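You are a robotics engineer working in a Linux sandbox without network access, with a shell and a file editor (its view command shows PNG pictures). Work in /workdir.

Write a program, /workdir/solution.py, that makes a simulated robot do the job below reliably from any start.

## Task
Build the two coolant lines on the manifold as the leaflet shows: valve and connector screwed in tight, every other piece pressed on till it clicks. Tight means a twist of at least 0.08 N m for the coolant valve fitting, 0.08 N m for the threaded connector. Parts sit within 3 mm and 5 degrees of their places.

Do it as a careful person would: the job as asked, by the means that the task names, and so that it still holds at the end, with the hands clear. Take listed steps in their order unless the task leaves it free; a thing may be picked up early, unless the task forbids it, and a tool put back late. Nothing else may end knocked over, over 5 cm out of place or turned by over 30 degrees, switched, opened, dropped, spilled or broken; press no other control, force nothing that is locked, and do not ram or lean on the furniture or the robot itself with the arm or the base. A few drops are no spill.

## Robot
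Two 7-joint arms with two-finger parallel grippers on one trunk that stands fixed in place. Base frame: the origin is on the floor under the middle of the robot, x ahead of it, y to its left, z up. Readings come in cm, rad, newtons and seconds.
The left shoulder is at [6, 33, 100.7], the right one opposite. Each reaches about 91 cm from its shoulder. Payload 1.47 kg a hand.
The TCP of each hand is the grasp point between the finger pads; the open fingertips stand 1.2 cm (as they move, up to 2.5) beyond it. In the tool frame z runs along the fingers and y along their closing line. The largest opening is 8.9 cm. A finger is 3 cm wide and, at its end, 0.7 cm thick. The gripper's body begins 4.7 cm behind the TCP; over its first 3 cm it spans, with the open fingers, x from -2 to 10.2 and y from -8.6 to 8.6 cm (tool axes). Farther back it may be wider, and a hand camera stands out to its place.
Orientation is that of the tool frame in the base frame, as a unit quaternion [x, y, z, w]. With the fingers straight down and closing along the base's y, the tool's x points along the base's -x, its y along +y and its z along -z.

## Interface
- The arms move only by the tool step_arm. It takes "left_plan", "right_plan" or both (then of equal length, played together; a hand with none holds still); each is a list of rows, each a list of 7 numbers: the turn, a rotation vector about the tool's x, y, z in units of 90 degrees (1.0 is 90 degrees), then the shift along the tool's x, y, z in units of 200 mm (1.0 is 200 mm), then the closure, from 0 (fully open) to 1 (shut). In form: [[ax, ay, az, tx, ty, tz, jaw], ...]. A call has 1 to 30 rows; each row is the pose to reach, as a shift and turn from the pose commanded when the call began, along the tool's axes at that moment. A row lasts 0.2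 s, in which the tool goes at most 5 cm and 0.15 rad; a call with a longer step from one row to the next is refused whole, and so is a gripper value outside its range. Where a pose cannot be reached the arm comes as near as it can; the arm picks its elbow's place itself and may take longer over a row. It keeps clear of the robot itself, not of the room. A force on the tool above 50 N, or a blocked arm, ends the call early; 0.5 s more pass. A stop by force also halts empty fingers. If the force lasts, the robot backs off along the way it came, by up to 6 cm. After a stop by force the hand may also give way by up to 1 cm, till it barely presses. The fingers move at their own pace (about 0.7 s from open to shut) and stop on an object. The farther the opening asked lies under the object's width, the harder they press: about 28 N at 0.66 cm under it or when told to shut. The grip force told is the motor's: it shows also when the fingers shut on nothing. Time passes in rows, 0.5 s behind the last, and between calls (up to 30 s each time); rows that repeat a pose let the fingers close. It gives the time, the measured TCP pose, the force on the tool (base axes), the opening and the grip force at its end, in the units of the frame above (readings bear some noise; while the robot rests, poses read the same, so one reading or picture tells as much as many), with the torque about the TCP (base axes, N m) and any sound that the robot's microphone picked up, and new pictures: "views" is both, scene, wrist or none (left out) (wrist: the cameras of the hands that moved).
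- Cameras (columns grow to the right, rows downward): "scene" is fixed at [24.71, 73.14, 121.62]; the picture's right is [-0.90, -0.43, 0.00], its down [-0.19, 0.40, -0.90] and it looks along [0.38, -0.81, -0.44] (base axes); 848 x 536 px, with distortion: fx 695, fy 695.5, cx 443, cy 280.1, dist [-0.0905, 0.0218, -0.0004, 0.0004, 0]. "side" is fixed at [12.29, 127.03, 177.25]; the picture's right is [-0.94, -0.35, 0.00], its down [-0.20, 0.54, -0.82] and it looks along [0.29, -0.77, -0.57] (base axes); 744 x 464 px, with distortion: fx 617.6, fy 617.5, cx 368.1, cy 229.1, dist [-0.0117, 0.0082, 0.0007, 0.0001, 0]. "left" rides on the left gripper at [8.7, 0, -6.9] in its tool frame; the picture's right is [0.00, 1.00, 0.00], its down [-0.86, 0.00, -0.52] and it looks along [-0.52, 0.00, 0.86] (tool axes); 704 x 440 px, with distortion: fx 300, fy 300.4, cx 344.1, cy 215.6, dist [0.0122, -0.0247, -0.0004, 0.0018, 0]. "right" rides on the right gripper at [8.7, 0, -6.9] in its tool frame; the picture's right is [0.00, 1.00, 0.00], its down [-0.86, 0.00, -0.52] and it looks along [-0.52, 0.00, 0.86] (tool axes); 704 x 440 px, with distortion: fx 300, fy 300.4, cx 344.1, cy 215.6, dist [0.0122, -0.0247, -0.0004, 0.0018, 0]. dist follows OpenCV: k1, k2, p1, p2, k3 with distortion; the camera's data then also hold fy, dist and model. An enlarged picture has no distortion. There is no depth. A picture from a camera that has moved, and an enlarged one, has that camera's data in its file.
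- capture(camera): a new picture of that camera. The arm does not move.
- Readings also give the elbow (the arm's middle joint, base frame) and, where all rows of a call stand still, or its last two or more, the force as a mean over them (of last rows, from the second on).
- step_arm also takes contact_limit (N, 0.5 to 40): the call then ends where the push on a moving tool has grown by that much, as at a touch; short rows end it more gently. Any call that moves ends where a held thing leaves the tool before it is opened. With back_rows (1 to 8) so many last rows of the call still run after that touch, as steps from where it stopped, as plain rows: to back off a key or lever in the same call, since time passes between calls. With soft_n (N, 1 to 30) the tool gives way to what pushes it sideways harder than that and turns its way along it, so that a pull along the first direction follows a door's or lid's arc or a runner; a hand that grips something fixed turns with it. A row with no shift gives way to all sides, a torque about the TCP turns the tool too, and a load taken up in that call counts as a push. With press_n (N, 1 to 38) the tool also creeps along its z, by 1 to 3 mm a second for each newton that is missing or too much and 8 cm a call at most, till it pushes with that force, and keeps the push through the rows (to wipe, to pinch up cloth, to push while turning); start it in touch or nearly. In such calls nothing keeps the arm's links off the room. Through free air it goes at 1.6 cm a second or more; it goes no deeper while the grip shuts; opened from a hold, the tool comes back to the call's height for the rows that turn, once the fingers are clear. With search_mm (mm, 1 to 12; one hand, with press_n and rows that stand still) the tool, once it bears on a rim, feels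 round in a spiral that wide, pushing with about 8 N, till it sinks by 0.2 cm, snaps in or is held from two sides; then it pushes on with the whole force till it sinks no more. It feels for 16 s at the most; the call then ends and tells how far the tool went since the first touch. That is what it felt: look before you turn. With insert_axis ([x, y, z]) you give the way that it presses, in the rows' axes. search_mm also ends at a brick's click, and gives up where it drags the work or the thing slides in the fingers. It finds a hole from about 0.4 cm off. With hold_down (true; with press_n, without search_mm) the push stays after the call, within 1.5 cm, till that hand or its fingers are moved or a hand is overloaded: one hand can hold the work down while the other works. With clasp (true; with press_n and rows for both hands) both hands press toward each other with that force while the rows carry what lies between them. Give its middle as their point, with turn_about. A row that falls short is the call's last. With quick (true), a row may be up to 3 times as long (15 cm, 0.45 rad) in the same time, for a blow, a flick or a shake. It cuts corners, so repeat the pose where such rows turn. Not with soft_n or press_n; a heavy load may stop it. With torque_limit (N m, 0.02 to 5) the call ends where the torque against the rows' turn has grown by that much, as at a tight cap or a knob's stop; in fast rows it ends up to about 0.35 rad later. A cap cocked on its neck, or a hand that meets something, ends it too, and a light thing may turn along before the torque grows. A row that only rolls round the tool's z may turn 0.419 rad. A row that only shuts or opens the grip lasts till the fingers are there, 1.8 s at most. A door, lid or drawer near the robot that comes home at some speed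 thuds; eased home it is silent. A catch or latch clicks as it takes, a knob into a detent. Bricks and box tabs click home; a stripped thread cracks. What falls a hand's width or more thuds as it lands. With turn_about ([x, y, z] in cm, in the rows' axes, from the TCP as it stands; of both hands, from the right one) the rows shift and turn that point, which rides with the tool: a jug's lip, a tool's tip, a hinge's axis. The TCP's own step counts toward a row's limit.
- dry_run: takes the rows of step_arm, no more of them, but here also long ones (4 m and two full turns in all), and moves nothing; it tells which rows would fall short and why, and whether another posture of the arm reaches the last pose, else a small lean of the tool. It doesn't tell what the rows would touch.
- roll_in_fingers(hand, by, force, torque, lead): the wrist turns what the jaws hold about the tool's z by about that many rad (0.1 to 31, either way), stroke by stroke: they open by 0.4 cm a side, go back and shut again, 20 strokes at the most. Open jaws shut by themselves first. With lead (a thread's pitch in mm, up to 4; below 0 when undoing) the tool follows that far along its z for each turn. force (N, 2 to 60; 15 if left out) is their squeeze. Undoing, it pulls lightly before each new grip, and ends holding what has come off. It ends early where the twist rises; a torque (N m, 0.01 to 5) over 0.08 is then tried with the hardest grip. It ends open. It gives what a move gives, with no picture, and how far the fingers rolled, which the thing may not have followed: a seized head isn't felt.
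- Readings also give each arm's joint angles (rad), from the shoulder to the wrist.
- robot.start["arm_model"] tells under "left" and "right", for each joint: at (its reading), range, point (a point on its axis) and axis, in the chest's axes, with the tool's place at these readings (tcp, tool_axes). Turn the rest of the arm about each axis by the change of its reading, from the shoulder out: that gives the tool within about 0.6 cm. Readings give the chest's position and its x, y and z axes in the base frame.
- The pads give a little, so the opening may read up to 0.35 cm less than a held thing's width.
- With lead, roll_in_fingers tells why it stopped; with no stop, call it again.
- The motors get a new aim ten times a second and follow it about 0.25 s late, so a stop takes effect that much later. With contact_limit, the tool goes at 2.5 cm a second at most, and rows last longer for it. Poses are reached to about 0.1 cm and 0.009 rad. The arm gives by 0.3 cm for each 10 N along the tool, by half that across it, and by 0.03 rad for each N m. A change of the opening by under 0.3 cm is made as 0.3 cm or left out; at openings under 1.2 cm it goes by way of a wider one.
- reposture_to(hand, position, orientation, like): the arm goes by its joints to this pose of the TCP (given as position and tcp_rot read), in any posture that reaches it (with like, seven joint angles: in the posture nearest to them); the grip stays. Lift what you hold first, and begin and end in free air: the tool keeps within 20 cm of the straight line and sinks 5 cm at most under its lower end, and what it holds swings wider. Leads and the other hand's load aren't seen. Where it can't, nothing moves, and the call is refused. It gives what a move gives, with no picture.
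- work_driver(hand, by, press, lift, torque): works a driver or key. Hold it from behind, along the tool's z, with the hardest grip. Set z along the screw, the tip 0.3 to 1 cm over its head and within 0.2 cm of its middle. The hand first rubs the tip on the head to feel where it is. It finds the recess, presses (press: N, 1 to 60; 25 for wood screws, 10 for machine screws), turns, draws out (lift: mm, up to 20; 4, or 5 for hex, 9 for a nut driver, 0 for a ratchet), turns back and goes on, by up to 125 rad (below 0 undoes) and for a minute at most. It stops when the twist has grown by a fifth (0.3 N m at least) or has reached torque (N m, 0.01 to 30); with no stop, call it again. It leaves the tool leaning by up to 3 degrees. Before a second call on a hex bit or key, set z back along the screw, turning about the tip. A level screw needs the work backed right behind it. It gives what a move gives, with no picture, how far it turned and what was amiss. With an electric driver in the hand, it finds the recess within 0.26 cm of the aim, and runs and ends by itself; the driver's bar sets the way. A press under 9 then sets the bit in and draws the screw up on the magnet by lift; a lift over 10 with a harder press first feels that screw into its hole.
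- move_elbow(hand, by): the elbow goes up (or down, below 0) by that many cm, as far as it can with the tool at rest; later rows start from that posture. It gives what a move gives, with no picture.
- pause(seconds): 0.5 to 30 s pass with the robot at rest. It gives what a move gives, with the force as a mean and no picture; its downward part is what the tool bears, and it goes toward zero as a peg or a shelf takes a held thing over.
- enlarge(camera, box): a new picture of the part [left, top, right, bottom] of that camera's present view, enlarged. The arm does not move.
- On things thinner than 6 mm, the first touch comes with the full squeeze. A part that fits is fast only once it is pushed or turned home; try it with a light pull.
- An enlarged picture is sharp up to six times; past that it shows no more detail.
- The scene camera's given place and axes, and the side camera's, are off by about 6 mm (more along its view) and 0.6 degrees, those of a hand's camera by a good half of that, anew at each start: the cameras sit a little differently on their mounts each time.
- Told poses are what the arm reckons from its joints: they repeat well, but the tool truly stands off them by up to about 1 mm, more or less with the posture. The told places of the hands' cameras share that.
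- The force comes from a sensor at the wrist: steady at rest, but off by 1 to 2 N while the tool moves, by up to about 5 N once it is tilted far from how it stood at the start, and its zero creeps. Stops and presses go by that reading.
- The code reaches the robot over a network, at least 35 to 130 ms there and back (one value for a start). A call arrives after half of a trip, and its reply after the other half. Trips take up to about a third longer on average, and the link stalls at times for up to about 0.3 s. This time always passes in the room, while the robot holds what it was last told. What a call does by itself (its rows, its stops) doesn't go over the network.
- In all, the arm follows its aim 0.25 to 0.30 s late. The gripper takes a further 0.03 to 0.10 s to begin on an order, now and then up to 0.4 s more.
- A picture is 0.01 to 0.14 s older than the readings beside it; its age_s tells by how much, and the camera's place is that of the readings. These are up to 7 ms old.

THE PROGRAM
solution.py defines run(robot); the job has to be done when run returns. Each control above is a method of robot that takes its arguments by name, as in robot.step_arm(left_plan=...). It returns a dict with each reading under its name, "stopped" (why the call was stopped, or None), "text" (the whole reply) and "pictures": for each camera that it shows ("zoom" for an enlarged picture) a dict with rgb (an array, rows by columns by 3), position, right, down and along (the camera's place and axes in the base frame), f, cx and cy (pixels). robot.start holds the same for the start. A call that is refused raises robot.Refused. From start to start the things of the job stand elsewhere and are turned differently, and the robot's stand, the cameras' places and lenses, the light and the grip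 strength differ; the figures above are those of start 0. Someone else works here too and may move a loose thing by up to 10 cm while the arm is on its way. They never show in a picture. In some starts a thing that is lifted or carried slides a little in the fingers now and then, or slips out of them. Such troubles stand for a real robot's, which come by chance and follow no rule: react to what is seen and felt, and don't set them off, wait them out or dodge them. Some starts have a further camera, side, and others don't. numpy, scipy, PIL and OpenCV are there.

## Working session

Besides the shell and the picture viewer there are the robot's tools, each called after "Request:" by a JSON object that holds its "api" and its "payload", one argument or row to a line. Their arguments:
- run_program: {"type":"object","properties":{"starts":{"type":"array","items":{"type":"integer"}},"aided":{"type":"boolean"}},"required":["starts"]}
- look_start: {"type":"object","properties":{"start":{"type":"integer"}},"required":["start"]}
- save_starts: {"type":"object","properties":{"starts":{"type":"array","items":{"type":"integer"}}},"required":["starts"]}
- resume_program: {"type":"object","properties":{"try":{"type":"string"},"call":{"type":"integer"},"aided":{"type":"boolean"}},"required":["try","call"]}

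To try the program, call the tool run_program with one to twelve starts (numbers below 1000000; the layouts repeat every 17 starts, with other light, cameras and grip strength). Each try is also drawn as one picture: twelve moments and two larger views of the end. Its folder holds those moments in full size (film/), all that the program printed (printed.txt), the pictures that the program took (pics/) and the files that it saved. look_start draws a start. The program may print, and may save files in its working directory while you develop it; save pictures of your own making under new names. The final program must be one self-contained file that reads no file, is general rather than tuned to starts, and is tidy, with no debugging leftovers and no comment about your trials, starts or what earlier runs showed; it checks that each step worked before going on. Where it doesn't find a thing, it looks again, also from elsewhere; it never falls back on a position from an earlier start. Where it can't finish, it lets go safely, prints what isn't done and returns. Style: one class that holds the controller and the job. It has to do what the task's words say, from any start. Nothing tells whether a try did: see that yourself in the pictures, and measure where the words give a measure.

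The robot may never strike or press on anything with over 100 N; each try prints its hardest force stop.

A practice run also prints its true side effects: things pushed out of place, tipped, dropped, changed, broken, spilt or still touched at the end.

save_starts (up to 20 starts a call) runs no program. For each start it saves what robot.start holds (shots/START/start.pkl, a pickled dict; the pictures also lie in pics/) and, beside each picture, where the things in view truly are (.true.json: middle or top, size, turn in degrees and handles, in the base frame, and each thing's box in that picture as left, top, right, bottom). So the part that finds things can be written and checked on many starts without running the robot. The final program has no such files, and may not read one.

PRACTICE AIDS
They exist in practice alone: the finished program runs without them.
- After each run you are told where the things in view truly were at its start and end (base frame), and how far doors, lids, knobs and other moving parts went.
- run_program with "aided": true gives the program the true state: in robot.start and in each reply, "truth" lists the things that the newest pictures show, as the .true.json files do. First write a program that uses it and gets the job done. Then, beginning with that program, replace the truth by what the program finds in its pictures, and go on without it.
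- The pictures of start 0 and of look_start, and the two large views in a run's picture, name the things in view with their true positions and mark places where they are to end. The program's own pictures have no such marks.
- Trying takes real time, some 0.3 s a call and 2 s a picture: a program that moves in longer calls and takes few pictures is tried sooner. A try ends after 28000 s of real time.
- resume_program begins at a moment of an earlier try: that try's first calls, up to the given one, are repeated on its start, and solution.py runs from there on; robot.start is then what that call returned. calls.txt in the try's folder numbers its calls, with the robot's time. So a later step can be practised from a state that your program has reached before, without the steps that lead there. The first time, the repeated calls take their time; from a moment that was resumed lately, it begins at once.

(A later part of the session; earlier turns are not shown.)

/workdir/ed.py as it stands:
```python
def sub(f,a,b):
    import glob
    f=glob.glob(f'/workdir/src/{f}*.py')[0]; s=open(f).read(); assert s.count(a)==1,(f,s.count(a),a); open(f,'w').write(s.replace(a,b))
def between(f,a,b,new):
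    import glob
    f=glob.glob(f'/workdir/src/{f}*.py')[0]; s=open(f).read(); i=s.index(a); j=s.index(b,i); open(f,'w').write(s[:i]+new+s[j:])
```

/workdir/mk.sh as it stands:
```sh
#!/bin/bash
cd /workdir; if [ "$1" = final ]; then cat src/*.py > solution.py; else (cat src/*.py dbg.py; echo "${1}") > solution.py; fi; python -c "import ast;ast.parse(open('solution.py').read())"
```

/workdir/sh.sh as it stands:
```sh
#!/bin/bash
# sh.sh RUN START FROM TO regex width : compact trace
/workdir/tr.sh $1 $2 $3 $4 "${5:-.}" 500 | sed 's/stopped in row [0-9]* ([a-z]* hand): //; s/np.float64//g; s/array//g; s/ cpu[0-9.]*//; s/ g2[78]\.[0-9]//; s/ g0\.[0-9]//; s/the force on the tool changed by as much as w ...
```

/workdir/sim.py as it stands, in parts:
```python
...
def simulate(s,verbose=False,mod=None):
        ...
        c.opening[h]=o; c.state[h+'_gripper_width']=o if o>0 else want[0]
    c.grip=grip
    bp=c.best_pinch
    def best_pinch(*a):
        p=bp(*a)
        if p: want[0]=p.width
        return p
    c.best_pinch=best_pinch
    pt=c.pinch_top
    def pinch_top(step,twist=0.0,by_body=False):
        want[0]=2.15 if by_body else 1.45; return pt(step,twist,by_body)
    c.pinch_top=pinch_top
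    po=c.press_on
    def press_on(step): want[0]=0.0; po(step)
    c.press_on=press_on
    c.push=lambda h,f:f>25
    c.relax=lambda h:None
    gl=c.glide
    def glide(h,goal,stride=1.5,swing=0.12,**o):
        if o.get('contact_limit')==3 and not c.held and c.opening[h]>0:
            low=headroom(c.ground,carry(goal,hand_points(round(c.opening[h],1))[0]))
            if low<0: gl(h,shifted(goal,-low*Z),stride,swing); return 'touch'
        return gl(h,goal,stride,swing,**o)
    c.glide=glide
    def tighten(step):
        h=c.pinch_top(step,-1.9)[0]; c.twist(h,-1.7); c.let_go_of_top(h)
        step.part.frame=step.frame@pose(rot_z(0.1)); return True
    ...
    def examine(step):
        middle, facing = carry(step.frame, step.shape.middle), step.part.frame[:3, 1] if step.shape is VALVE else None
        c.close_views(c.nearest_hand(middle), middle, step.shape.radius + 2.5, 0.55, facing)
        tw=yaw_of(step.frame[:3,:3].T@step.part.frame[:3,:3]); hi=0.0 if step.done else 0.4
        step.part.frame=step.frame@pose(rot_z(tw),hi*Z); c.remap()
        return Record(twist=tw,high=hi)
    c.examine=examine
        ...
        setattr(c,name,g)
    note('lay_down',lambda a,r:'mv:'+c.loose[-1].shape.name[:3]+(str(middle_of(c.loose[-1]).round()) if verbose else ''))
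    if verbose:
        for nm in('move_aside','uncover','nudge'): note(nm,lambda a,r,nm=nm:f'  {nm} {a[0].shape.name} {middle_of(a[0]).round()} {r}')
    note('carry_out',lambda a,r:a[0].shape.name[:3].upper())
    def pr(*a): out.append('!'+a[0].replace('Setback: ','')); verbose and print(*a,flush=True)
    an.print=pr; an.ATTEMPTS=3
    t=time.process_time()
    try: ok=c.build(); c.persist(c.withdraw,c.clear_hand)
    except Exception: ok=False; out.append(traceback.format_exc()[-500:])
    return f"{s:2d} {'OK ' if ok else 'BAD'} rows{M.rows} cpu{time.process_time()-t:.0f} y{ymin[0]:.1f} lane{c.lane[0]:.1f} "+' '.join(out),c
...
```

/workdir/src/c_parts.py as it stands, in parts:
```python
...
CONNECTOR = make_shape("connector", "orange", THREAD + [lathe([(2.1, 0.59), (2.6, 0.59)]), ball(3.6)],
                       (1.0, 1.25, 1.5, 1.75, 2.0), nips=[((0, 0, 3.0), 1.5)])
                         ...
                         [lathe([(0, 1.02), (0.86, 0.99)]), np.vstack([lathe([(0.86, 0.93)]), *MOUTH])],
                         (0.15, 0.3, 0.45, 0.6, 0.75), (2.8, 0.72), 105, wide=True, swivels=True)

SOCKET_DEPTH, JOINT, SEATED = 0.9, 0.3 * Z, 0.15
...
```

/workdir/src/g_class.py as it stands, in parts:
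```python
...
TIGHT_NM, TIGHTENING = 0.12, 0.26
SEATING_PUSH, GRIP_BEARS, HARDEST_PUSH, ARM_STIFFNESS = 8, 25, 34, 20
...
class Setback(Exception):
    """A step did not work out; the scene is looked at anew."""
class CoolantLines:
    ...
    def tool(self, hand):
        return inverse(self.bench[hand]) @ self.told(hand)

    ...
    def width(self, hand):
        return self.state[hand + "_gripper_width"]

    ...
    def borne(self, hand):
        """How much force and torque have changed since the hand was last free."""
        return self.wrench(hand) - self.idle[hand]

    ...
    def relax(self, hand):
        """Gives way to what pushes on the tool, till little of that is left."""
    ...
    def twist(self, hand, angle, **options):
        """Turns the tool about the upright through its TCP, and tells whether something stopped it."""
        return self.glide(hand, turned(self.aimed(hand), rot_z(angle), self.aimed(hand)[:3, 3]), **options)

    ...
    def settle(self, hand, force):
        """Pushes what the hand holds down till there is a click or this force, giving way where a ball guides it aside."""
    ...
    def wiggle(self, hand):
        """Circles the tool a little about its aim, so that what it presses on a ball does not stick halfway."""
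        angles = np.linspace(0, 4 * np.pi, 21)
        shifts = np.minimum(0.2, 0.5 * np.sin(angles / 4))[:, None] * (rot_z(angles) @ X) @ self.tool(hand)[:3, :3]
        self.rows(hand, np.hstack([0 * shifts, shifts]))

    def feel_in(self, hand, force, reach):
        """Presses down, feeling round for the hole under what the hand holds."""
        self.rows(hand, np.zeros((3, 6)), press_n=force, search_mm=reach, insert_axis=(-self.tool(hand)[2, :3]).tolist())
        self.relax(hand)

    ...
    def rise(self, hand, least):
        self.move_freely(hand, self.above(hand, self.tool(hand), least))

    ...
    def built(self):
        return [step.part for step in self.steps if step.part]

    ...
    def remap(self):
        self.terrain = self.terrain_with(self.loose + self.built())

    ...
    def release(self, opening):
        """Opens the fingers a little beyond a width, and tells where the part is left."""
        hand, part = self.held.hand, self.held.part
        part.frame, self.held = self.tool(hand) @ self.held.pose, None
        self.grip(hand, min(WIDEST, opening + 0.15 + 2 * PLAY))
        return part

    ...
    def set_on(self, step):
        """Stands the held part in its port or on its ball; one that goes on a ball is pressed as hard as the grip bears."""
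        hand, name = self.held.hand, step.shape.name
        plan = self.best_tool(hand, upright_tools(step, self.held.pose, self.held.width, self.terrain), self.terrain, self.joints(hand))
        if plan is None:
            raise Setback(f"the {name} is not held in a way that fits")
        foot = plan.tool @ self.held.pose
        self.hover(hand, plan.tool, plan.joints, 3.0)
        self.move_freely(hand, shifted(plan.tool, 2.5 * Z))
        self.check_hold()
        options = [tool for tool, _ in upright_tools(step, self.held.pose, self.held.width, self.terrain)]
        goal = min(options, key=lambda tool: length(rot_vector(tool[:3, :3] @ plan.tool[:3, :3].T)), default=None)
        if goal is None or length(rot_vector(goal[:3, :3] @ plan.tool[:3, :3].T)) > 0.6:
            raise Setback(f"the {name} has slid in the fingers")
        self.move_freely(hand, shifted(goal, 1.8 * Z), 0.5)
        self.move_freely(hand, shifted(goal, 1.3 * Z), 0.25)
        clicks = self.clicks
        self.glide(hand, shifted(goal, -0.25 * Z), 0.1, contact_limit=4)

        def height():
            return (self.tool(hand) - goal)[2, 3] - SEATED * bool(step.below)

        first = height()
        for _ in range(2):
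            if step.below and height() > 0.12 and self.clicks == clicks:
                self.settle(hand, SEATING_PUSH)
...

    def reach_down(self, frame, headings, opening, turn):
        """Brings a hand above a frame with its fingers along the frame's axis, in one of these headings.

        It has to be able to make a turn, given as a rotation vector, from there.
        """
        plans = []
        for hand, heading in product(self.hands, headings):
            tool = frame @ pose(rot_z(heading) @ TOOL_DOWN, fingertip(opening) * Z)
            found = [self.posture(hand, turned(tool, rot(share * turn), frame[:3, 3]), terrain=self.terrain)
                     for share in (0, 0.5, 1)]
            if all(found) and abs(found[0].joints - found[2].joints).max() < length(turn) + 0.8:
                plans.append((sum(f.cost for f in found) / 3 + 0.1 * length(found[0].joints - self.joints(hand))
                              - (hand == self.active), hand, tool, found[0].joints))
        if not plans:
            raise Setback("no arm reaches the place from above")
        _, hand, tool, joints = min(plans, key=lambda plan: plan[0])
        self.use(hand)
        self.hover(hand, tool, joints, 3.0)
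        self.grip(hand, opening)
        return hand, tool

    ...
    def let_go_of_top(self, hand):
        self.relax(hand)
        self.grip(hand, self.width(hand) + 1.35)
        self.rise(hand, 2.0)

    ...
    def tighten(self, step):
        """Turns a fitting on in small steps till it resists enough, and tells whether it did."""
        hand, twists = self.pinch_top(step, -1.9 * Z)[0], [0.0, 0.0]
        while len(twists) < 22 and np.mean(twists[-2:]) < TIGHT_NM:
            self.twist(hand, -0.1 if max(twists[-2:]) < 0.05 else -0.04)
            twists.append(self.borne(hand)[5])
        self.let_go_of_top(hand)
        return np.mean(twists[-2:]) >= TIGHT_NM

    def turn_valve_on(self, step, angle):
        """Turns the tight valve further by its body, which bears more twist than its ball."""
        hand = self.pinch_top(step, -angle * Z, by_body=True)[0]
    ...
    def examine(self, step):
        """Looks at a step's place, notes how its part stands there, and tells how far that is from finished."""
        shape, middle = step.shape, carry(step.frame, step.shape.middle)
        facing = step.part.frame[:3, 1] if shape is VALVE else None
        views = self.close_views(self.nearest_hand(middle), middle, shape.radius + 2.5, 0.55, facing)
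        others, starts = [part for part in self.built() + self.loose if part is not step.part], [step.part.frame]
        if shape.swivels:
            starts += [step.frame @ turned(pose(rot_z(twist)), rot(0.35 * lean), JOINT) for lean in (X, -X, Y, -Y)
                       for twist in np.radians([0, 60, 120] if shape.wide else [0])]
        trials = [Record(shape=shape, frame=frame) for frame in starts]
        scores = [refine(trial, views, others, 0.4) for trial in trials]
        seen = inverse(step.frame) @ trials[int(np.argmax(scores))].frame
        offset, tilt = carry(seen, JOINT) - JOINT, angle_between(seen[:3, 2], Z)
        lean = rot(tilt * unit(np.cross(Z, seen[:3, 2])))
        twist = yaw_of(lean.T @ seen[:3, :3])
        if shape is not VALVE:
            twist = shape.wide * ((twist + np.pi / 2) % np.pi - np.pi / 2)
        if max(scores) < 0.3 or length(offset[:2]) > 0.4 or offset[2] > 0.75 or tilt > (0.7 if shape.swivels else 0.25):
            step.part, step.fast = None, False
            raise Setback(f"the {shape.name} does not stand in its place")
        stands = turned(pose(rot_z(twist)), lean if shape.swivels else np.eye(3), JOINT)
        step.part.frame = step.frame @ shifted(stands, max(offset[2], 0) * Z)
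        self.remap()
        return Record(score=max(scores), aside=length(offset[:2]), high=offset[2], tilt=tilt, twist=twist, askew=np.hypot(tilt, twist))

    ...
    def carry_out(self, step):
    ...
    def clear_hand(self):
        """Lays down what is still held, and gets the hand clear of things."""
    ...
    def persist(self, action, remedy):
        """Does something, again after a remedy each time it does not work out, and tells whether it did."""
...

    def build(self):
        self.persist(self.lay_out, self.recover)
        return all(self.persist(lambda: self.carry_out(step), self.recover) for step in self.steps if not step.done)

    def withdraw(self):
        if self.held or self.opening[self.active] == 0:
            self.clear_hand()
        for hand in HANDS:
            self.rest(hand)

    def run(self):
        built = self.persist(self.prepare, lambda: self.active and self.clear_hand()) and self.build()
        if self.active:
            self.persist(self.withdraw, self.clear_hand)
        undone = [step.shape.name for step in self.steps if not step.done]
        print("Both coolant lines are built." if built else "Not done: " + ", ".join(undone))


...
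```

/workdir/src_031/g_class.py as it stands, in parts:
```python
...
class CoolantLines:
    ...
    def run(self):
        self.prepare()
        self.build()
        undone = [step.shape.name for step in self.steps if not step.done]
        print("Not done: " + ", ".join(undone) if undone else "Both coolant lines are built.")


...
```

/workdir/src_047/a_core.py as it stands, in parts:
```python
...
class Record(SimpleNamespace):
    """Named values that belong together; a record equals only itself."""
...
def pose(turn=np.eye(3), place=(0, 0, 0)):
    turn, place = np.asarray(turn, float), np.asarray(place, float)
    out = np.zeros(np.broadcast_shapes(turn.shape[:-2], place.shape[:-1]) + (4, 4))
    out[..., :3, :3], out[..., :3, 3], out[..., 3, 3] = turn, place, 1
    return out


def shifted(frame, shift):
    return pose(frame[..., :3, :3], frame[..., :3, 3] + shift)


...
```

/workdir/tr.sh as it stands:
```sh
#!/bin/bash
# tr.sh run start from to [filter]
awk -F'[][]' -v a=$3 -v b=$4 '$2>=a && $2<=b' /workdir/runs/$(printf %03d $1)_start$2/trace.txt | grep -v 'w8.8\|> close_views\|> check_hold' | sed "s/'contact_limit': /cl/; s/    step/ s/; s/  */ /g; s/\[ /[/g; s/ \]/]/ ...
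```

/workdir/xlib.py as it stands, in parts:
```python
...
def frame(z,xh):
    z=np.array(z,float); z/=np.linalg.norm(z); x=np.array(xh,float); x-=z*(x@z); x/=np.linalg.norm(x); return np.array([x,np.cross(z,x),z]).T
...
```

```bash
cd /workdir && cp -r src src_052 && cat > /tmp/e.py <<'EOF'
from ed import *
sub('c','(2.8, 0.72), 105','(2.8, 0.92), 105')
between('g','        clicks = self.clicks\n        self.glide(hand, shifted(goal, -0.25 * Z)','    def reach_down','''        clicked = self.seat(step, goal)
        step.part = self.release(max(self.width(hand), np.ptp(step.shape.points @ self.held.pose[1, :3])))
        step.part.frame[:3, 3], step.fast = foot[:3, 3], clicked
        self.remap()
        self.rise(hand, 2.0)

    def seat(self, step, goal):
        """Lowers the held part into its port or onto its ball, and tells whether it clicked.

        A nozzle rides high on its ball till it snaps on, so it is pressed as hard as the grip bears.
        """
        hand, clicks = self.held.hand, self.clicks

        def height():
            return (self.tool(hand) - goal)[2, 3] * (self.clicks == clicks)

        self.glide(hand, shifted(goal, -0.25 * Z), 0.1, contact_limit=4)
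        for _ in range(2 if step.below else 0):
            if height() > SEATED + 0.12:
                self.settle(hand, SEATING_PUSH)
                self.wiggle(hand)
        if height() > (0.7 if step.below else 0.22):
            self.feel_in(hand, SEATING_PUSH, 4)
        if step.below and self.clicks == clicks:
            self.settle(hand, SEATING_PUSH)
        if height() > (0.7 if step.below else 0.45):
            raise Setback(f"the {step.shape.name} did not find its place")
        if step.shape.swivels and self.clicks == clicks:
            self.settle(hand, GRIP_BEARS)
        self.relax(hand)
        return self.clicks > clicks

''')
sub('g','"""Stands the held part in its port or on its ball; one that goes on a ball is pressed as hard as the grip bears."""','"""Carries the held part to its port or ball, and leaves it standing there."""')
sub('g','offset[2] > 0.75 or tilt','offset[2] > (1.0 if shape.swivels else 0.75) or tilt')
sub('g','''            twists.append(self.borne(hand)[5])
        self.let_go_of_top(hand)
        return np.mean(twists[-2:]) >= TIGHT_NM''','''            twists.append(self.borne(hand)[5])
        tight = np.mean(twists[-2:]) >= TIGHT_NM
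        if tight and step.shape is CONNECTOR:
            self.twist(hand, -TIGHTENING, swing=0.04)
        self.let_go_of_top(hand)
        return tight''')
between('g','    def build(self):','    def withdraw','''    def build(self):
        """Carries out the steps, and goes over the nozzles once more at the end, as later work may have moved them."""
        self.persist(self.lay_out, self.recover)
        queue = [step for step in self.steps if not step.done] + [step for step in self.steps if step.shape.swivels]
        for _ in range(3):
            if not all(self.persist(lambda: self.carry_out(step), self.recover) for step in queue):
                break
            queue = [step for step in self.steps if not step.done]

''')
sub('g','''        built = self.persist(self.prepare, lambda: self.active and self.clear_hand()) and self.build()
''','''        if self.persist(self.prepare, lambda: self.active and self.clear_hand()):
            self.build()
''')
sub('g','print("Both coolant lines are built." if built else "Not done: " + ", ".join(undone))','print("Not done: " + ", ".join(undone) if undone else "Both coolant lines are built.")')
EOF
PYTHONPATH=. python /tmp/e.py && python - <<'EOF'
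s=open('/workdir/sim.py').read()
i=s.index("    pt=c.pinch_top"); j=s.index("    gl=c.glide")
s=s[:i]+'''    pt=c.pinch_top
    def pinch_top(step,turn,by_body=False):
        want[0]=2.15 if by_body else step.shape.crown[1]; return pt(step,turn,by_body)
    c.pinch_top=pinch_top
    c.push=lambda h,f:True
    c.relax=lambda h:None
    c.settle=lambda h,f:None
    c.wiggle=lambda h:None
'''+s[j:]
s=s.replace("h=c.pinch_top(step,-1.9)[0]","h=c.pinch_top(step,-1.9*Z)[0]")
s=s.replace("hi=0.0 if step.done else 0.4","hi=0.0 if step.fast else 0.4")
s=s.replace("return Record(twist=tw,high=hi)","return Record(twist=tw,high=hi,askew=0.0)")
s=s.replace("try: ok=c.build(); c.persist(c.withdraw,c.clear_hand)","try: c.build(); ok=all(x.done for x in c.steps); c.persist(c.withdraw,c.clear_hand)")
open('/workdir/sim.py','w').write(s)
EOF
./mk.sh 'TRIES=3'; ls /tmp/sv*.pkl | wc -l; cat st.py | head -70; head -20 an.py
```

```text
17
from an import *
exec(open('dbg.py').read())
def load(run,s,n):
    c=CoolantLines(Mock(start(s%17),globals())); _load(c,log(run,s)['states'][n]); return c
from dev import *
exec(src('src/[a-f]*.py')); exec(src('src/g*.py'))
ALLS=[VALVE,CONNECTOR,SHORT_HOSE,LONG_HOSE,BRANCH,ROUND_NOZZLE,ROUND_NOZZLE,FLAT_NOZZLE]; SH={s.name:s for s in ALLS}
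def V(p):
    q=dict(p); q['rgb']=cv2.imdecode(p['rgb'],1)[:,:,::-1]; v=make_view(q,p['white'],p['mount'],p['w'],p['bench']); v.p=p; return v
def parts_of(L): return [Record(shape=SH[n],frame=f) for n,f in L]
def hshow(H):
    im=cv2.applyColorMap((np.sqrt(np.clip(H,0,12)/12)*255).astype(np.uint8),cv2.COLORMAP_TURBO); im[H<0]=0
    return im[70:280][::-1,::-1]
def draw(v,parts=None):
    im=np.clip(v.rgb*1.6,0,255).astype(np.uint8)[:,:,::-1].copy()
    if parts is None:
        parts=parts_of(v.p['parts'])
        if v.p['held']: parts.append(Record(shape=SH[v.p['held'][0]],frame=v.p['tool']@v.p['held'][1]))
    for p in parts:
        for cc in cv2.findContours(covered(v,[p]),cv2.RETR_LIST,1)[0]: cv2.polylines(im,[cc],True,(255,255,255),1)
    return im
def show(run,s,idx,cols=3,w=500):
    P=log(run,s)['pics']; mont([draw(V(P[i])) for i in idx],cols,w,labels=[f"{i} c{P[i]['n']} {P[i]['tag'][-28:]}" for i in idx])
def listing(run,s):
```

Request:
{"api": "run_program", "payload": {
  "starts": [2,3,4,5,6,0],
  "aided": true
}}

```text
start 2: the program ran to its end; ended at 1615 s after 837 calls; force stops 0; side effects: none; picture: runs/053_start2/film.png
truly, at the start (base frame, cm): coolant valve fitting middle [74.0, 21.5, 72.9], turned -178.0 degrees; threaded connector middle [56.1, -3.8, 73.0], turned -156.0 degrees; short hose piece middle [62.5, -9.6, 73.0], turned -134.0 degrees; two-way branch middle [67.1, 5.6, 73.2], turned -179.0 degrees; round nozzle middle [50.4, -7.4, 72.8], turned -168.0 degrees; round nozzle middle [60.7, -21.9, 73.8], turned 33.0 degrees; long hose piece middle [74.2, -14.6, 73.0], turned -159.0 degrees; flat nozzle middle [71.9, -7.4, 72.8], turned 49.0 degrees; knurled chuck nut middle [58.2, 36.7, 74.3], turned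 -90.0 degrees; hose board middle [62.0, 22.7, 73.0], turned -90.0 degrees; depth stop middle [64.8, 36.7, 74.5], turned -90.0 degrees; chuck parts board middle [64.0, 36.7, 73.2], turned -90.0 degrees; long steel blank middle [70.6, 36.7, 77.2], turned -90.0 degrees; hose board middle [60.0, -20.5, 73.0], turned -93.0 degrees
truly, at the end (base frame, cm): coolant valve fitting middle [61.5, 3.8, 77.4], turned -89.0 degrees; threaded connector middle [62.0, -3.4, 76.5], turned 77.0 degrees; short hose piece middle [62.0, -3.4, 79.6], turned 113.0 degrees; two-way branch middle [62.0, -3.4, 83.1], turned 91.0 degrees; round nozzle middle [62.0, -1.4, 85.9], turned -154.0 degrees; round nozzle middle [62.0, -5.4, 86.0], turned -176.0 degrees; long hose piece middle [62.0, 3.8, 83.1], turned 139.0 degrees; flat nozzle middle [62.0, 3.8, 87.8], turned 90.0 degrees; knurled chuck nut middle [58.2, 36.7, 74.3], turned -90.0 degrees; spares box middle [62.0, -37.8, 74.2], turned 4.0 degrees; depth stop middle [64.8, 36.7, 74.5], turned -90.0 degrees; hose board middle [60.0, -20.5, 73.0], turned -93.0 degrees; chuck parts board middle [64.0, 36.7, 73.2], turned -90.0 degrees; spares box middle [63.0, -46.8, 74.2], turned -3.0 degrees; long steel blank middle [70.6, 36.7, 77.2], turned -90.0 degrees; hose board middle [62.0, 22.7, 73.0], turned -90.0 degrees
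[837] Both coolant lines are built.
calls 837 clock 1615 cpu 83

start 3: the program ran to its end; ended at 1898 s after 983 calls; force stops 0; side effects: none; picture: runs/053_start3/film.png
truly, at the start (base frame, cm): coolant valve fitting middle [73.9, 11.1, 72.9], turned -41.0 degrees; threaded connector middle [69.7, -14.0, 73.0], turned 147.0 degrees; short hose piece middle [53.5, 13.8, 73.0], turned 158.0 degrees; two-way branch middle [54.1, -20.4, 72.9], turned 113.0 degrees; round nozzle middle [74.5, -10.4, 72.8], turned -81.0 degrees; round nozzle middle [71.8, -22.2, 72.8], turned 173.0 degrees; long hose piece middle [63.1, -35.0, 74.0], turned 167.0 degrees; flat nozzle middle [68.7, -8.8, 72.8], turned 119.0 degrees; knurled chuck nut middle [58.2, 26.7, 74.3], turned -90.0 degrees; hose board middle [64.2, 12.3, 73.0], turned -100.0 degrees; depth stop middle [64.8, 26.7, 74.5], turned -90.0 degrees; chuck parts board middle [64.0, 26.7, 73.2], turned -90.0 degrees; long steel blank middle [70.6, 26.7, 77.2], turned -90.0 degrees; hose board middle [61.3, -33.7, 73.0], turned -102.0 degrees
truly, at the end (base frame, cm): coolant valve fitting middle [61.5, -6.2, 77.4], turned -90.0 degrees; threaded connector middle [62.0, -13.4, 76.5], turned 88.0 degrees; short hose piece middle [62.0, -13.4, 79.6], turned 37.0 degrees; two-way branch middle [62.0, -13.4, 83.1], turned 90.0 degrees; round nozzle middle [62.0, -15.4, 86.0], turned 150.0 degrees; round nozzle middle [62.0, -11.5, 85.9], turned 140.0 degrees; long hose piece middle [80.2, -9.0, 73.0], turned 175.0 degrees; flat nozzle middle [62.0, -6.2, 81.0], turned 58.0 degrees; knurled chuck nut middle [58.2, 26.7, 74.3], turned -90.0 degrees; spares box middle [62.0, -47.8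, 74.2], turned 4.0 degrees; hose board middle [61.3, -33.7, 73.0], turned -102.0 degrees; spares box middle [63.0, -56.8, 74.2], turned -3.0 degrees; depth stop middle [64.8, 26.7, 74.5], turned -90.0 degrees; chuck parts board middle [64.0, 26.7, 73.2], turned -90.0 degrees; long steel blank middle [70.6, 26.7, 77.2], turned -90.0 degrees; collet board middle [64.0, 58.7, 72.9], turned -90.0 degrees
[847] Setback: the flat nozzle did not find its place.
[849] Setback: the arm did not get through: stopped in row 10 (right hand): the held thing left the tool; the commanded pose is now the measured one.
[980] Setback: the flat nozzle does not stand in its place.
[983] Not done: round nozzle, round nozzle, flat nozzle
calls 983 clock 1898 cpu 124

start 4: the program ran to its end; ended at 2040 s after 1039 calls; force stops 0; side effects: none; picture: runs/053_start4/film.png
truly, at the start (base frame, cm): coolant valve fitting middle [46.7, -33.5, 73.2], turned -39.0 degrees; threaded connector middle [33.3, -60.8, 74.0], turned 44.0 degrees; short hose piece middle [50.4, -24.8, 73.0], turned 81.0 degrees; two-way branch middle [62.1, -39.1, 72.9], turned -52.0 degrees; round nozzle middle [58.3, -31.5, 72.8], turned -134.0 degrees; round nozzle middle [41.2, -42.8, 72.8], turned -51.0 degrees; long hose piece middle [35.8, -51.5, 74.0], turned 50.0 degrees; flat nozzle middle [46.8, -51.5, 72.8], turned -150.0 degrees; hose board middle [38.4, -57.6, 73.0], turned -139.0 degrees; spares box middle [24.2, -63.5, 74.2], turned -41.0 degrees; coolant line leaflet middle [61.2, -58.6, 86.7], turned -136.0 degrees; spares box middle [33.1, -73.0, 74.2], turned -47.0 degrees; spares box middle [18.6, -70.6, 74.2], turned -48.0 degrees; spares box middle [27.3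, -79.5, 74.2], turned -42.0 degrees; knurled chuck nut middle [74.2, -8.1, 74.3], turned -135.0 degrees; hose board middle [65.3, -27.3, 73.0], turned -136.0 degrees
truly, at the end (base frame, cm): coolant valve fitting middle [53.3, -33.7, 77.4], turned -134.0 degrees; threaded connector middle [48.5, -39.2, 76.5], turned 98.0 degrees; short hose piece middle [48.5, -39.2, 79.6], turned 118.0 degrees; two-way branch middle [48.5, -39.2, 83.1], turned 45.0 degrees; round nozzle middle [47.1, -40.6, 86.0], turned 27.0 degrees; round nozzle middle [50.0, -37.8, 86.0], turned 116.0 degrees; long hose piece middle [53.6, -34.1, 83.1], turned 74.0 degrees; flat nozzle middle [53.6, -34.1, 87.8], turned 45.0 degrees; coolant line leaflet middle [61.2, -58.6, 86.7], turned -136.0 degrees; hose board middle [38.4, -57.6, 73.0], turned -139.0 degrees; spares box middle [24.2, -63.5, 74.2], turned -41.0 degrees; hose board middle [65.3, -27.3, 73.0], turned -136.0 degrees
[159] Setback: the fingers did not close on the round nozzle.
[223] Setback: the fingers did not close on the round nozzle.
[340] Setback: the arm does not take the posture.
[350] Setback: the valve has been moved.
[1039] Both coolant lines are built.
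calls 1039 clock 2040 cpu 235

start 5: the program ran to its end; ended at 2489 s after 1277 calls; force stops 0; side effects: none; picture: runs/053_start5/film.png
truly, at the start (base frame, cm): coolant valve fitting middle [67.5, 4.1, 73.1], turned 25.0 degrees; threaded connector middle [71.7, -35.9, 73.0], turned 123.0 degrees; short hose piece middle [57.0, 9.9, 73.0], turned -97.0 degrees; two-way branch middle [79.1, 11.8, 72.9], turned 73.0 degrees; round nozzle middle [56.8, 4.6, 72.8], turned 99.0 degrees; round nozzle middle [68.6, -17.5, 72.8], turned 159.0 degrees; long hose piece middle [66.6, -15.5, 73.0], turned -38.0 degrees; flat nozzle middle [75.2, -14.8, 72.8], turned 111.0 degrees; hose board middle [67.0, -27.3, 73.0], turned -90.0 degrees; hose board middle [67.0, 17.7, 73.0], turned -90.0 degrees; knurled chuck nut middle [63.2, 31.7, 74.3], turned -90.0 degrees; depth stop middle [69.8, 31.7, 74.5], turned -90.0 degrees; chuck parts board middle [69.0, 31.7, 73.2], turned -90.0 degrees; spares box middle [67.0, -42.8, 74.2], turned 4.0 degrees; long steel blank middle [75.6, 31.7, 77.2], turned -90.0 degrees
truly, at the end (base frame, cm): coolant valve fitting middle [66.5, -1.2, 77.4], turned -89.0 degrees; threaded connector middle [67.0, -8.4, 76.5], turned 150.0 degrees; short hose piece middle [67.0, -8.4, 79.6], turned 177.0 degrees; two-way branch middle [67.0, -8.4, 83.1], turned 90.0 degrees; round nozzle middle [67.0, -10.4, 86.0], turned -147.0 degrees; round nozzle middle [67.0, -6.4, 86.0], turned -2.0 degrees; long hose piece middle [67.0, -1.2, 83.1], turned -101.0 degrees; flat nozzle middle [67.0, -1.2, 87.7], turned 90.0 degrees; knurled chuck nut middle [63.2, 31.7, 74.3], turned -90.0 degrees; spares box middle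 [67.0, -42.8, 74.2], turned 4.0 degrees; depth stop middle [69.8, 31.7, 74.5], turned -90.0 degrees; hose board middle [67.0, -27.3, 73.0], turned -90.0 degrees; spares box middle [68.0, -51.8, 74.2], turned -3.0 degrees; chuck parts board middle [69.0, 31.7, 73.2], turned -90.0 degrees; long steel blank middle [75.6, 31.7, 77.2], turned -90.0 degrees
[205] Setback: the fingers did not close on the round nozzle.
[410] Setback: the hand was held up on its way.
[1049] Setback: the arm did not get through: stopped in row 11 (right hand): the held thing left the tool; the commanded pose is now the measured one.
[1277] Both coolant lines are built.
calls 1277 clock 2489 cpu 234

start 6: the program ran to its end; ended at 2089 s after 1044 calls; force stops 0; side effects: none; picture: runs/053_start6/film.png
truly, at the start (base frame, cm): coolant valve fitting middle [53.2, -23.7, 72.9], turned -142.0 degrees; threaded connector middle [42.0, -65.1, 73.0], turned -131.0 degrees; short hose piece middle [55.4, -42.8, 73.0], turned 41.0 degrees; two-way branch middle [57.5, -37.6, 73.1], turned 132.0 degrees; round nozzle middle [62.1, -26.5, 72.8], turned 33.0 degrees; round nozzle middle [37.2, -45.2, 73.8], turned 67.0 degrees; long hose piece middle [24.5, -51.0, 73.0], turned 32.0 degrees; flat nozzle middle [43.2, -36.9, 72.9], turned 127.0 degrees; hose board middle [39.5, -49.2, 73.0], turned -138.0 degrees; spares box middle [24.2, -63.5, 74.2], turned -41.0 degrees; spares box middle [33.1, -73.0, 74.2], turned -47.0 degrees; knurled chuck nut middle [74.2, -8.1, 74.3], turned -135.0 degrees; hose board middle [69.0, -20.6, 73.0], turned -136.0 degrees; coolant line leaflet middle [67.9, -51.1, 86.7], turned -138.0 degrees; spares box middle [18.6, -70.6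, 74.2], turned -48.0 degrees; spares box middle [27.3, -79.5, 74.2], turned -42.0 degrees
truly, at the end (base frame, cm): coolant valve fitting middle [53.2, -33.7, 77.4], turned -133.0 degrees; threaded connector middle [48.5, -39.2, 76.5], turned 30.0 degrees; short hose piece middle [48.5, -39.2, 79.6], turned 161.0 degrees; two-way branch middle [48.5, -39.2, 83.1], turned 46.0 degrees; round nozzle middle [47.1, -40.6, 86.0], turned -73.0 degrees; round nozzle middle [49.9, -37.7, 86.0], turned 91.0 degrees; long hose piece middle [53.6, -34.1, 83.1], turned 90.0 degrees; flat nozzle middle [53.6, -34.1, 87.8], turned 46.0 degrees; hose board middle [39.5, -49.2, 73.0], turned -138.0 degrees; coolant line leaflet middle [67.9, -51.1, 86.7], turned -138.0 degrees; spares box middle [24.2, -63.5, 74.2], turned -41.0 degrees
[899] Setback: the arm cannot get above the place.
[1044] Both coolant lines are built.
calls 1044 clock 2089 cpu 243

start 0: the program ran to its end; ended at 1735 s after 877 calls; force stops 0; side effects: none; picture: runs/053_start0/film.png
truly, at the start (base frame, cm): coolant valve fitting middle [52.1, 17.0, 72.9], turned -149.0 degrees; threaded connector middle [61.8, -3.1, 73.0], turned 103.0 degrees; short hose piece middle [60.2, -6.9, 73.0], turned 15.0 degrees; two-way branch middle [63.4, 23.3, 73.9], turned 179.0 degrees; round nozzle middle [68.2, 15.7, 72.8], turned -95.0 degrees; round nozzle middle [60.0, 14.8, 72.8], turned 27.0 degrees; long hose piece middle [74.7, 11.9, 73.0], turned 12.0 degrees; flat nozzle middle [54.9, 10.9, 72.8], turned -21.0 degrees; hose board middle [62.0, -17.3, 73.0], turned -90.0 degrees; hose board middle [64.1, 27.7, 73.0], turned -92.0 degrees; knurled chuck nut middle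 [58.2, 41.7, 74.3], turned -90.0 degrees; spares box middle [62.0, -32.8, 74.2], turned 4.0 degrees; depth stop middle [64.8, 41.7, 74.5], turned -90.0 degrees; chuck parts board middle [64.0, 41.7, 73.2], turned -90.0 degrees; long steel blank middle [70.6, 41.7, 77.2], turned -90.0 degrees; spares box middle [63.0, -41.8, 74.2], turned -3.0 degrees
truly, at the end (base frame, cm): coolant valve fitting middle [61.5, 8.8, 77.4], turned -90.0 degrees; threaded connector middle [62.0, 1.6, 76.5], turned 66.0 degrees; short hose piece middle [62.0, 1.6, 79.6], turned -167.0 degrees; two-way branch middle [62.0, 1.6, 83.1], turned 90.0 degrees; round nozzle middle [62.0, -0.4, 86.0], turned -174.0 degrees; round nozzle middle [62.0, 3.6, 86.0], turned -44.0 degrees; long hose piece middle [62.0, 8.8, 83.1], turned -176.0 degrees; flat nozzle middle [62.0, 8.8, 87.8], turned 91.0 degrees; knurled chuck nut middle [58.2, 41.7, 74.3], turned -90.0 degrees; spares box middle [62.0, -32.8, 74.2], turned 4.0 degrees; depth stop middle [64.8, 41.7, 74.5], turned -90.0 degrees; chuck parts board middle [64.0, 41.7, 73.2], turned -90.0 degrees; hose board middle [62.0, -17.3, 73.0], turned -90.0 degrees; spares box middle [63.0, -41.8, 74.2], turned -3.0 degrees; long steel blank middle [70.6, 41.7, 77.2], turned -90.0 degrees; hose board middle [64.1, 27.7, 73.0], turned -92.0 degrees
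[877] Both coolant lines are built.
calls 877 clock 1735 cpu 111
```

```bash
cd /workdir && cat > ov.sh <<'EOF'
#!/bin/bash
# overview: ov.sh RUN START FROM TO
/workdir/sh.sh $1 $2 $3 $4 '> (take|lay_down|set_on|press_on|nudge|recover|move_aside|uncover|turn_|screw|tighten)|!!|< examine|heard|< survey|search_mm' 400 | sed "s/'//g; s/ aim-p.*//; s/heard: snap heard: snap/SNAP/; s/score: //; s/, askew.*//" | cut -c1-${5:-130}
EOF
chmod +x ov.sh; ./ov.sh 53 3 640 983
```

```text
[642] s r p[-2.23 -5.13 13.64] F[-0.2 -0.1 15.6] Tz-0.05 w1.96 SNAP
[653] < examine round nozzle {0.74, aside: 0.082, high: -0.09, tilt: 0.131, twist: -0.0
[653] > press_on round nozzle
[672] < examine round nozzle {0.741, aside: 0.116, high: -0.046, tilt: 0.006, twist: 0.0
[672] > take round nozzle
[693] > set_on round nozzle
[718] s r p[-1.17 0.18 13.52] F[-1.8 0.7 16.5] Tz0.06 w1.96 SNAP
[730] < examine round nozzle {0.704, aside: 0.095, high: -0.071, tilt: 0.007, twist: -0.0
[730] > take long hose
[748] > set_on long hose
[775] < examine long hose {0.746, aside: 0.049, high: 0.049, tilt: 0.004, twist: -0.0
[775] > press_on long hose
[787] s r p[-0.01 3.65 16.] F[-1.3 -0.8 22.5] Tz-0.03 w1.48 SNAP
[800] < examine long hose {0.753, aside: 0.069, high: -0.088, tilt: 0.004, twist: -0.0
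[800] > take flat nozzle
[820] > set_on flat nozzle
[840] s r {press_n: 8, search_mm: 4} p[-1.75 3.62 15.1] F[-0.8 0.7 9.7] Tz-0.14 w1.96 the right tool went since the first touch: [
[847] !! Setback: the flat nozzle did not find its place.
[847] > recover 
[848] s r {cl15} p[-1.8 3.56 15.25] F[-0.7 1.5 2.5] Tz-0.16 w1.96 heard: pop TOUCH heard: pop
[848] > lay_down 
[849] s r p[2.57 -4.93 18.16] F[-0.4 -0. 0.7] Tz-0.05 w0.0 g23.0 heard: thud the held thing left the tool heard: thud
[849] !! Setback: the arm did not get through: the held thing left the tool; the commanded pose is now the measured one.
[849] > recover 
[897] < survey [(fla, 0.91)]
[897] > take flat nozzle
[897] > move_aside flat nozzle
[897] > take flat nozzle
[919] > lay_down 
[925] > take flat nozzle
[945] > set_on flat nozzle
[980] !! Setback: the flat nozzle does not stand in its place.
[983] !! Not done: round nozzle, round nozzle, flat nozzle
```

```bash
cd /workdir && ./sh.sh 53 3 808 849 . 250 | sed 's/ q\[.*//' | cut -c1-150; python an.py 53 3 | tail -32
```

```text
[810] go r n29 p[9.33 10.63 11.41]
[811] fitting_pinch right merit1.91 val2.19 w2.03 d0.47 z[-0. 0.5 -0.87] axis[0.95 0. -0.31] foot[0.89 -0. 1.66]
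[812] go r n5 p[11.89 11.48 8.65]
[814] s r p[11.88 11.48 8.67] F[-0.4 0.8 0.4] Tz-0.04 w3.28 aim-p[-0.04 -0. -0.09] n2
[815] s r {cl8} p[11.9 11.49 5.31] F[-0.3 0.8 0.9] Tz-0.03 w3.28 aim-p[-0.01 -0.02 -0.04] n4
[816] s r {cl3} p[11.94 11.42 3.06] F[-0.5 0.8 0.7] Tz-0.04 w3.28 aim-p[-0.1 0.05 0.02] n10
[817] s r p[11.93 11.42 3.07] F[-0.5 0.8 0.4] Tz-0.05 w2.0 aim-p[-0.09 0.05 0.01] n2
[818] s r {cl8} p[12.01 11.39 4.55] F[-0.6 0.8 0.5] Tz-0.05 w2.0 aim-p[-0.04 0.03 0.02] n5
[819] s r {cl8} p[12.05 11.38 8.03] F[-0.5 0.8 0.1] Tz-0.05 w2.0 aim-p[-0.04 0.01 0.02] n4
[820] < check_hold axis[0.95 0. -0.31] x[0. -1. 0.] foot[0.84 -0. 1.68]
[820] > set_on flat nozzle
[823] go r n28 p[-1.92 3.62 18.75]
[824] s r {cl8} p[-1.91 3.59 16.2] F[-1.1 0.8 0.6] Tz-0.12 w1.96 aim-p[0.05 0.01 0.03] n3
[825] < check_hold axis[0.95 0. -0.31] x[0. -1. 0.] foot[0.84 -0. 1.68]
[826] s r {cl8} p[-1.9 3.61 15.52] F[-1. 0.7 0.6] Tz-0.11 w1.96 aim-p[0.04 -0.01 0.01] n3
[827] s r {cl8} p[-1.8 3.6 15.27] F[-1.7 0.5 3.9] Tz-0.15 w1.96 aim-p[-0.06 -0. -0.24] n3
[828] s r {cl8} p[-1.82 3.59 15.25] F[-1.3 0.8 6.4] Tz-0.12 w1.96 aim-p[-0.04 0.01 -0.22] n3
[829] s r {cl4} p[-1.82 3.6 15.24] F[-1. 0.8 1.5] Tz-0.12 w1.96 TOUCH aim-p[0. 0. 0.] n19
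[830] s r p[-1.81 3.6 15.25] F[-0.9 0.6 3.3] Tz-0.09 w1.96 aim-p[0. 0. -0.14] n3
[831] s r p[-1.79 3.61 15.24] F[-2.1 0.09 6.2] Tz-0.08 w1.96 aim-p[-0. -0.02 -0.26] n3
[832] s r p[-1.82 3.6 15.23] F[-0.9 0.7 7.3] Tz-0.1 w1.96 aim-p[-0. -0.04 -0.38] n3
[833] s r p[-1.83 3.59 15.23] F[-1. 0.6 8.5] Tz-0.09 w1.96 aim-p[0.02 -0.03 -0.51] n3
[834] s r p[-1.81 3.6 15.22] F[-2.2 0.29 11.] Tz-0.12 w1.96 aim-p[0.01 -0.05 -0.63] n3
[835] s r p[-1.81 3.6 15.22] F[-2.4 0.19 12.4] Tz-0.11 w1.96 aim-p[-0.02 -0.07 -0.76] n3
[836] s r p[-1.81 3.6 15.21] F[-2.9 -0.21 13.9] Tz-0.1 w1.96 aim-p[-0.07 -0.09 -0.88] n3
[837] s r p[-1.82 3.58 15.2] F[-1.9 0.79 14.9] Tz-0.08 w1.96 aim-p[-0.12 -0.11 -1.] n3
[838] s r p[-1.83 3.58 15.18] F[-1.6 1.3 15.] Tz-0.09 w1.96 aim-p[-0.11 -0.11 -0.98] n21
[839] s r p[-1.83 3.57 15.17] F[-1.8 1.6 15.2] Tz-0.14 w1.96 aim-p[-0.11 -0.1 -0.97] n21
[840] s r {'press_n': 8, 'search_mm': 4} p[-1.75 3.62 15.1] F[-0.8 0.7 9.7] Tz-0.14 w1.96 the right tool went since the first touch: [0.06, 0.05, -0.0
[841] s r p[-1.75 3.62 15.1] F[-0.7 0.6 9.7] Tz-0.13 w1.96 aim-p[0. 0. 0.] n2
[842] s r p[-1.71 3.62 15.11] F[-2.5 0.99 8.9] Tz-0.17 w1.96 aim-p[-0.01 -0.01 0.16] n2
[843] s r p[-1.73 3.62 15.1] F[-1.4 0.6 9.9] Tz-0.13 w1.96 aim-p[-0.03 0.01 -0.12] n3
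[844] s r p[-1.73 3.61 15.1] F[-1.9 1.19 11.3] Tz-0.12 w1.96 aim-p[-0.03 0.01 -0.25] n3
[845] s r p[-1.73 3.62 15.09] F[-2.2 0.29 12.8] Tz-0.11 w1.96 aim-p[-0.06 0.02 -0.37] n3
[846] s r p[-1.73 3.63 15.08] F[-2.6 -0.01 14.2] Tz-0.1 w1.96 aim-p[-0.09 -0.01 -0.49] n3
[847] s r p[-1.75 3.62 15.07] F[-1.4 0.5 15.2] Tz-0.13 w1.96 aim-p[-0.12 -0.04 -0.61] n3
[847] !! Setback: the flat nozzle did not find its place.
[847] > recover 
[848] s r {cl15} p[-1.8 3.56 15.25] F[-0.7 1.5 2.5] Tz-0.16 w1.96 heard: pop TOUCH heard: pop aim-p[0. 0. 0.] n4
[848] > lay_down 
[849] s r p[2.57 -4.93 18.16] F[-0.4 -0. 0.7] Tz-0.05 w0.0 g23.0 heard: thud the held thing left the tool heard: thud aim-p[0. 0. 0.] n10
[849] !! Setback: the arm did not get through: the held thing left the tool; the commanded pose is now the measured one.
[849] > recover 
32:c114:close_ 33:c117:close_ 34:c120:nudge 35:c134:survey 36:c135:survey 37:c139:survey 38:c140:survey 39:c143:survey 40:c144:survey 41:c149:survey 42:c150:survey 43:c155:survey 44:c156:survey 45:c160:survey 46:c161:survey 47:c167:survey 48:c168:survey 49:c171:survey 50:c172:survey 51:c175:survey 52:c176:survey 53:c181:close_ 54:c185:close_ 55:c189:take 56:c196:check_ 57:c206:close_ 58:c211:close_ 59:c215:take 60:c222:check_ 61:c231:close_ 62:c234:close_ 63:c237:take 64:c244:check_ 65:c248:check_ 66:c263:close_ 67:c265:close_ 68:c282:close_ 69:c285:close_ 70:c301:close_ 71:c306:close_ 72:c349:close_ 73:c353:close_ 74:c367:close_ 75:c370:close_ 76:c373:close_ 77:c377:close_ 78:c381:take 79:c388:check_ 80:c393:check_ 81:c406:close_ 82:c410:close_ 83:c443:close_ 84:c447:close_ 85:c454:close_ 86:c457:close_ 87:c460:take 88:c468:check_ 89:c472:check_ 90:c496:close_ 91:c500:close_ 92:c520:close_ 93:c525:close_ 94:c528:close_ 95:c531:close_ 96:c536:take 97:c543:check_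 98:c552:check_ 99:c567:close_ 100:c571:close_ 101:c595:close_ 102:c599:close_ 103:c604:close_ 104:c608:close_ 105:c610:take 106:c617:check_ 107:c623:check_ 108:c649:close_ 109:c653:close_ 110:c668:close_ 111:c672:close_ 112:c677:close_ 113:c681:close_ 114:c686:take 115:c693:check_ 116:c700:check_ 117:c726:close_ 118:c730:close_ 119:c734:close_ 120:c738:close_ 121:c741:take 122:c748:check_ 123:c754:check_ 124:c771:close_ 125:c775:close_ 126:c796:close_ 127:c800:close_ 128:c807:close_ 129:c811:close_ 130:c813:take 131:c820:check_ 132:c825:check_ 133:c855:survey 134:c856:survey 135:c860:survey 136:c861:survey 137:c864:survey 138:c865:survey 139:c868:survey 140:c869:survey 141:c873:survey 142:c874:survey 143:c879:survey 144:c880:survey 145:c887:survey 146:c888:survey 147:c891:survey 148:c892:survey 149:c896:survey 150:c897:survey 151:c905:close_ 152:c908:close_ 153:c912:take 154:c919:check_ 155:c929:close_ 156:c933:close_ 157:c938:take 158:c945:check_ 159:c950:check_ 160:c977:close_ 161:c980:close_
```

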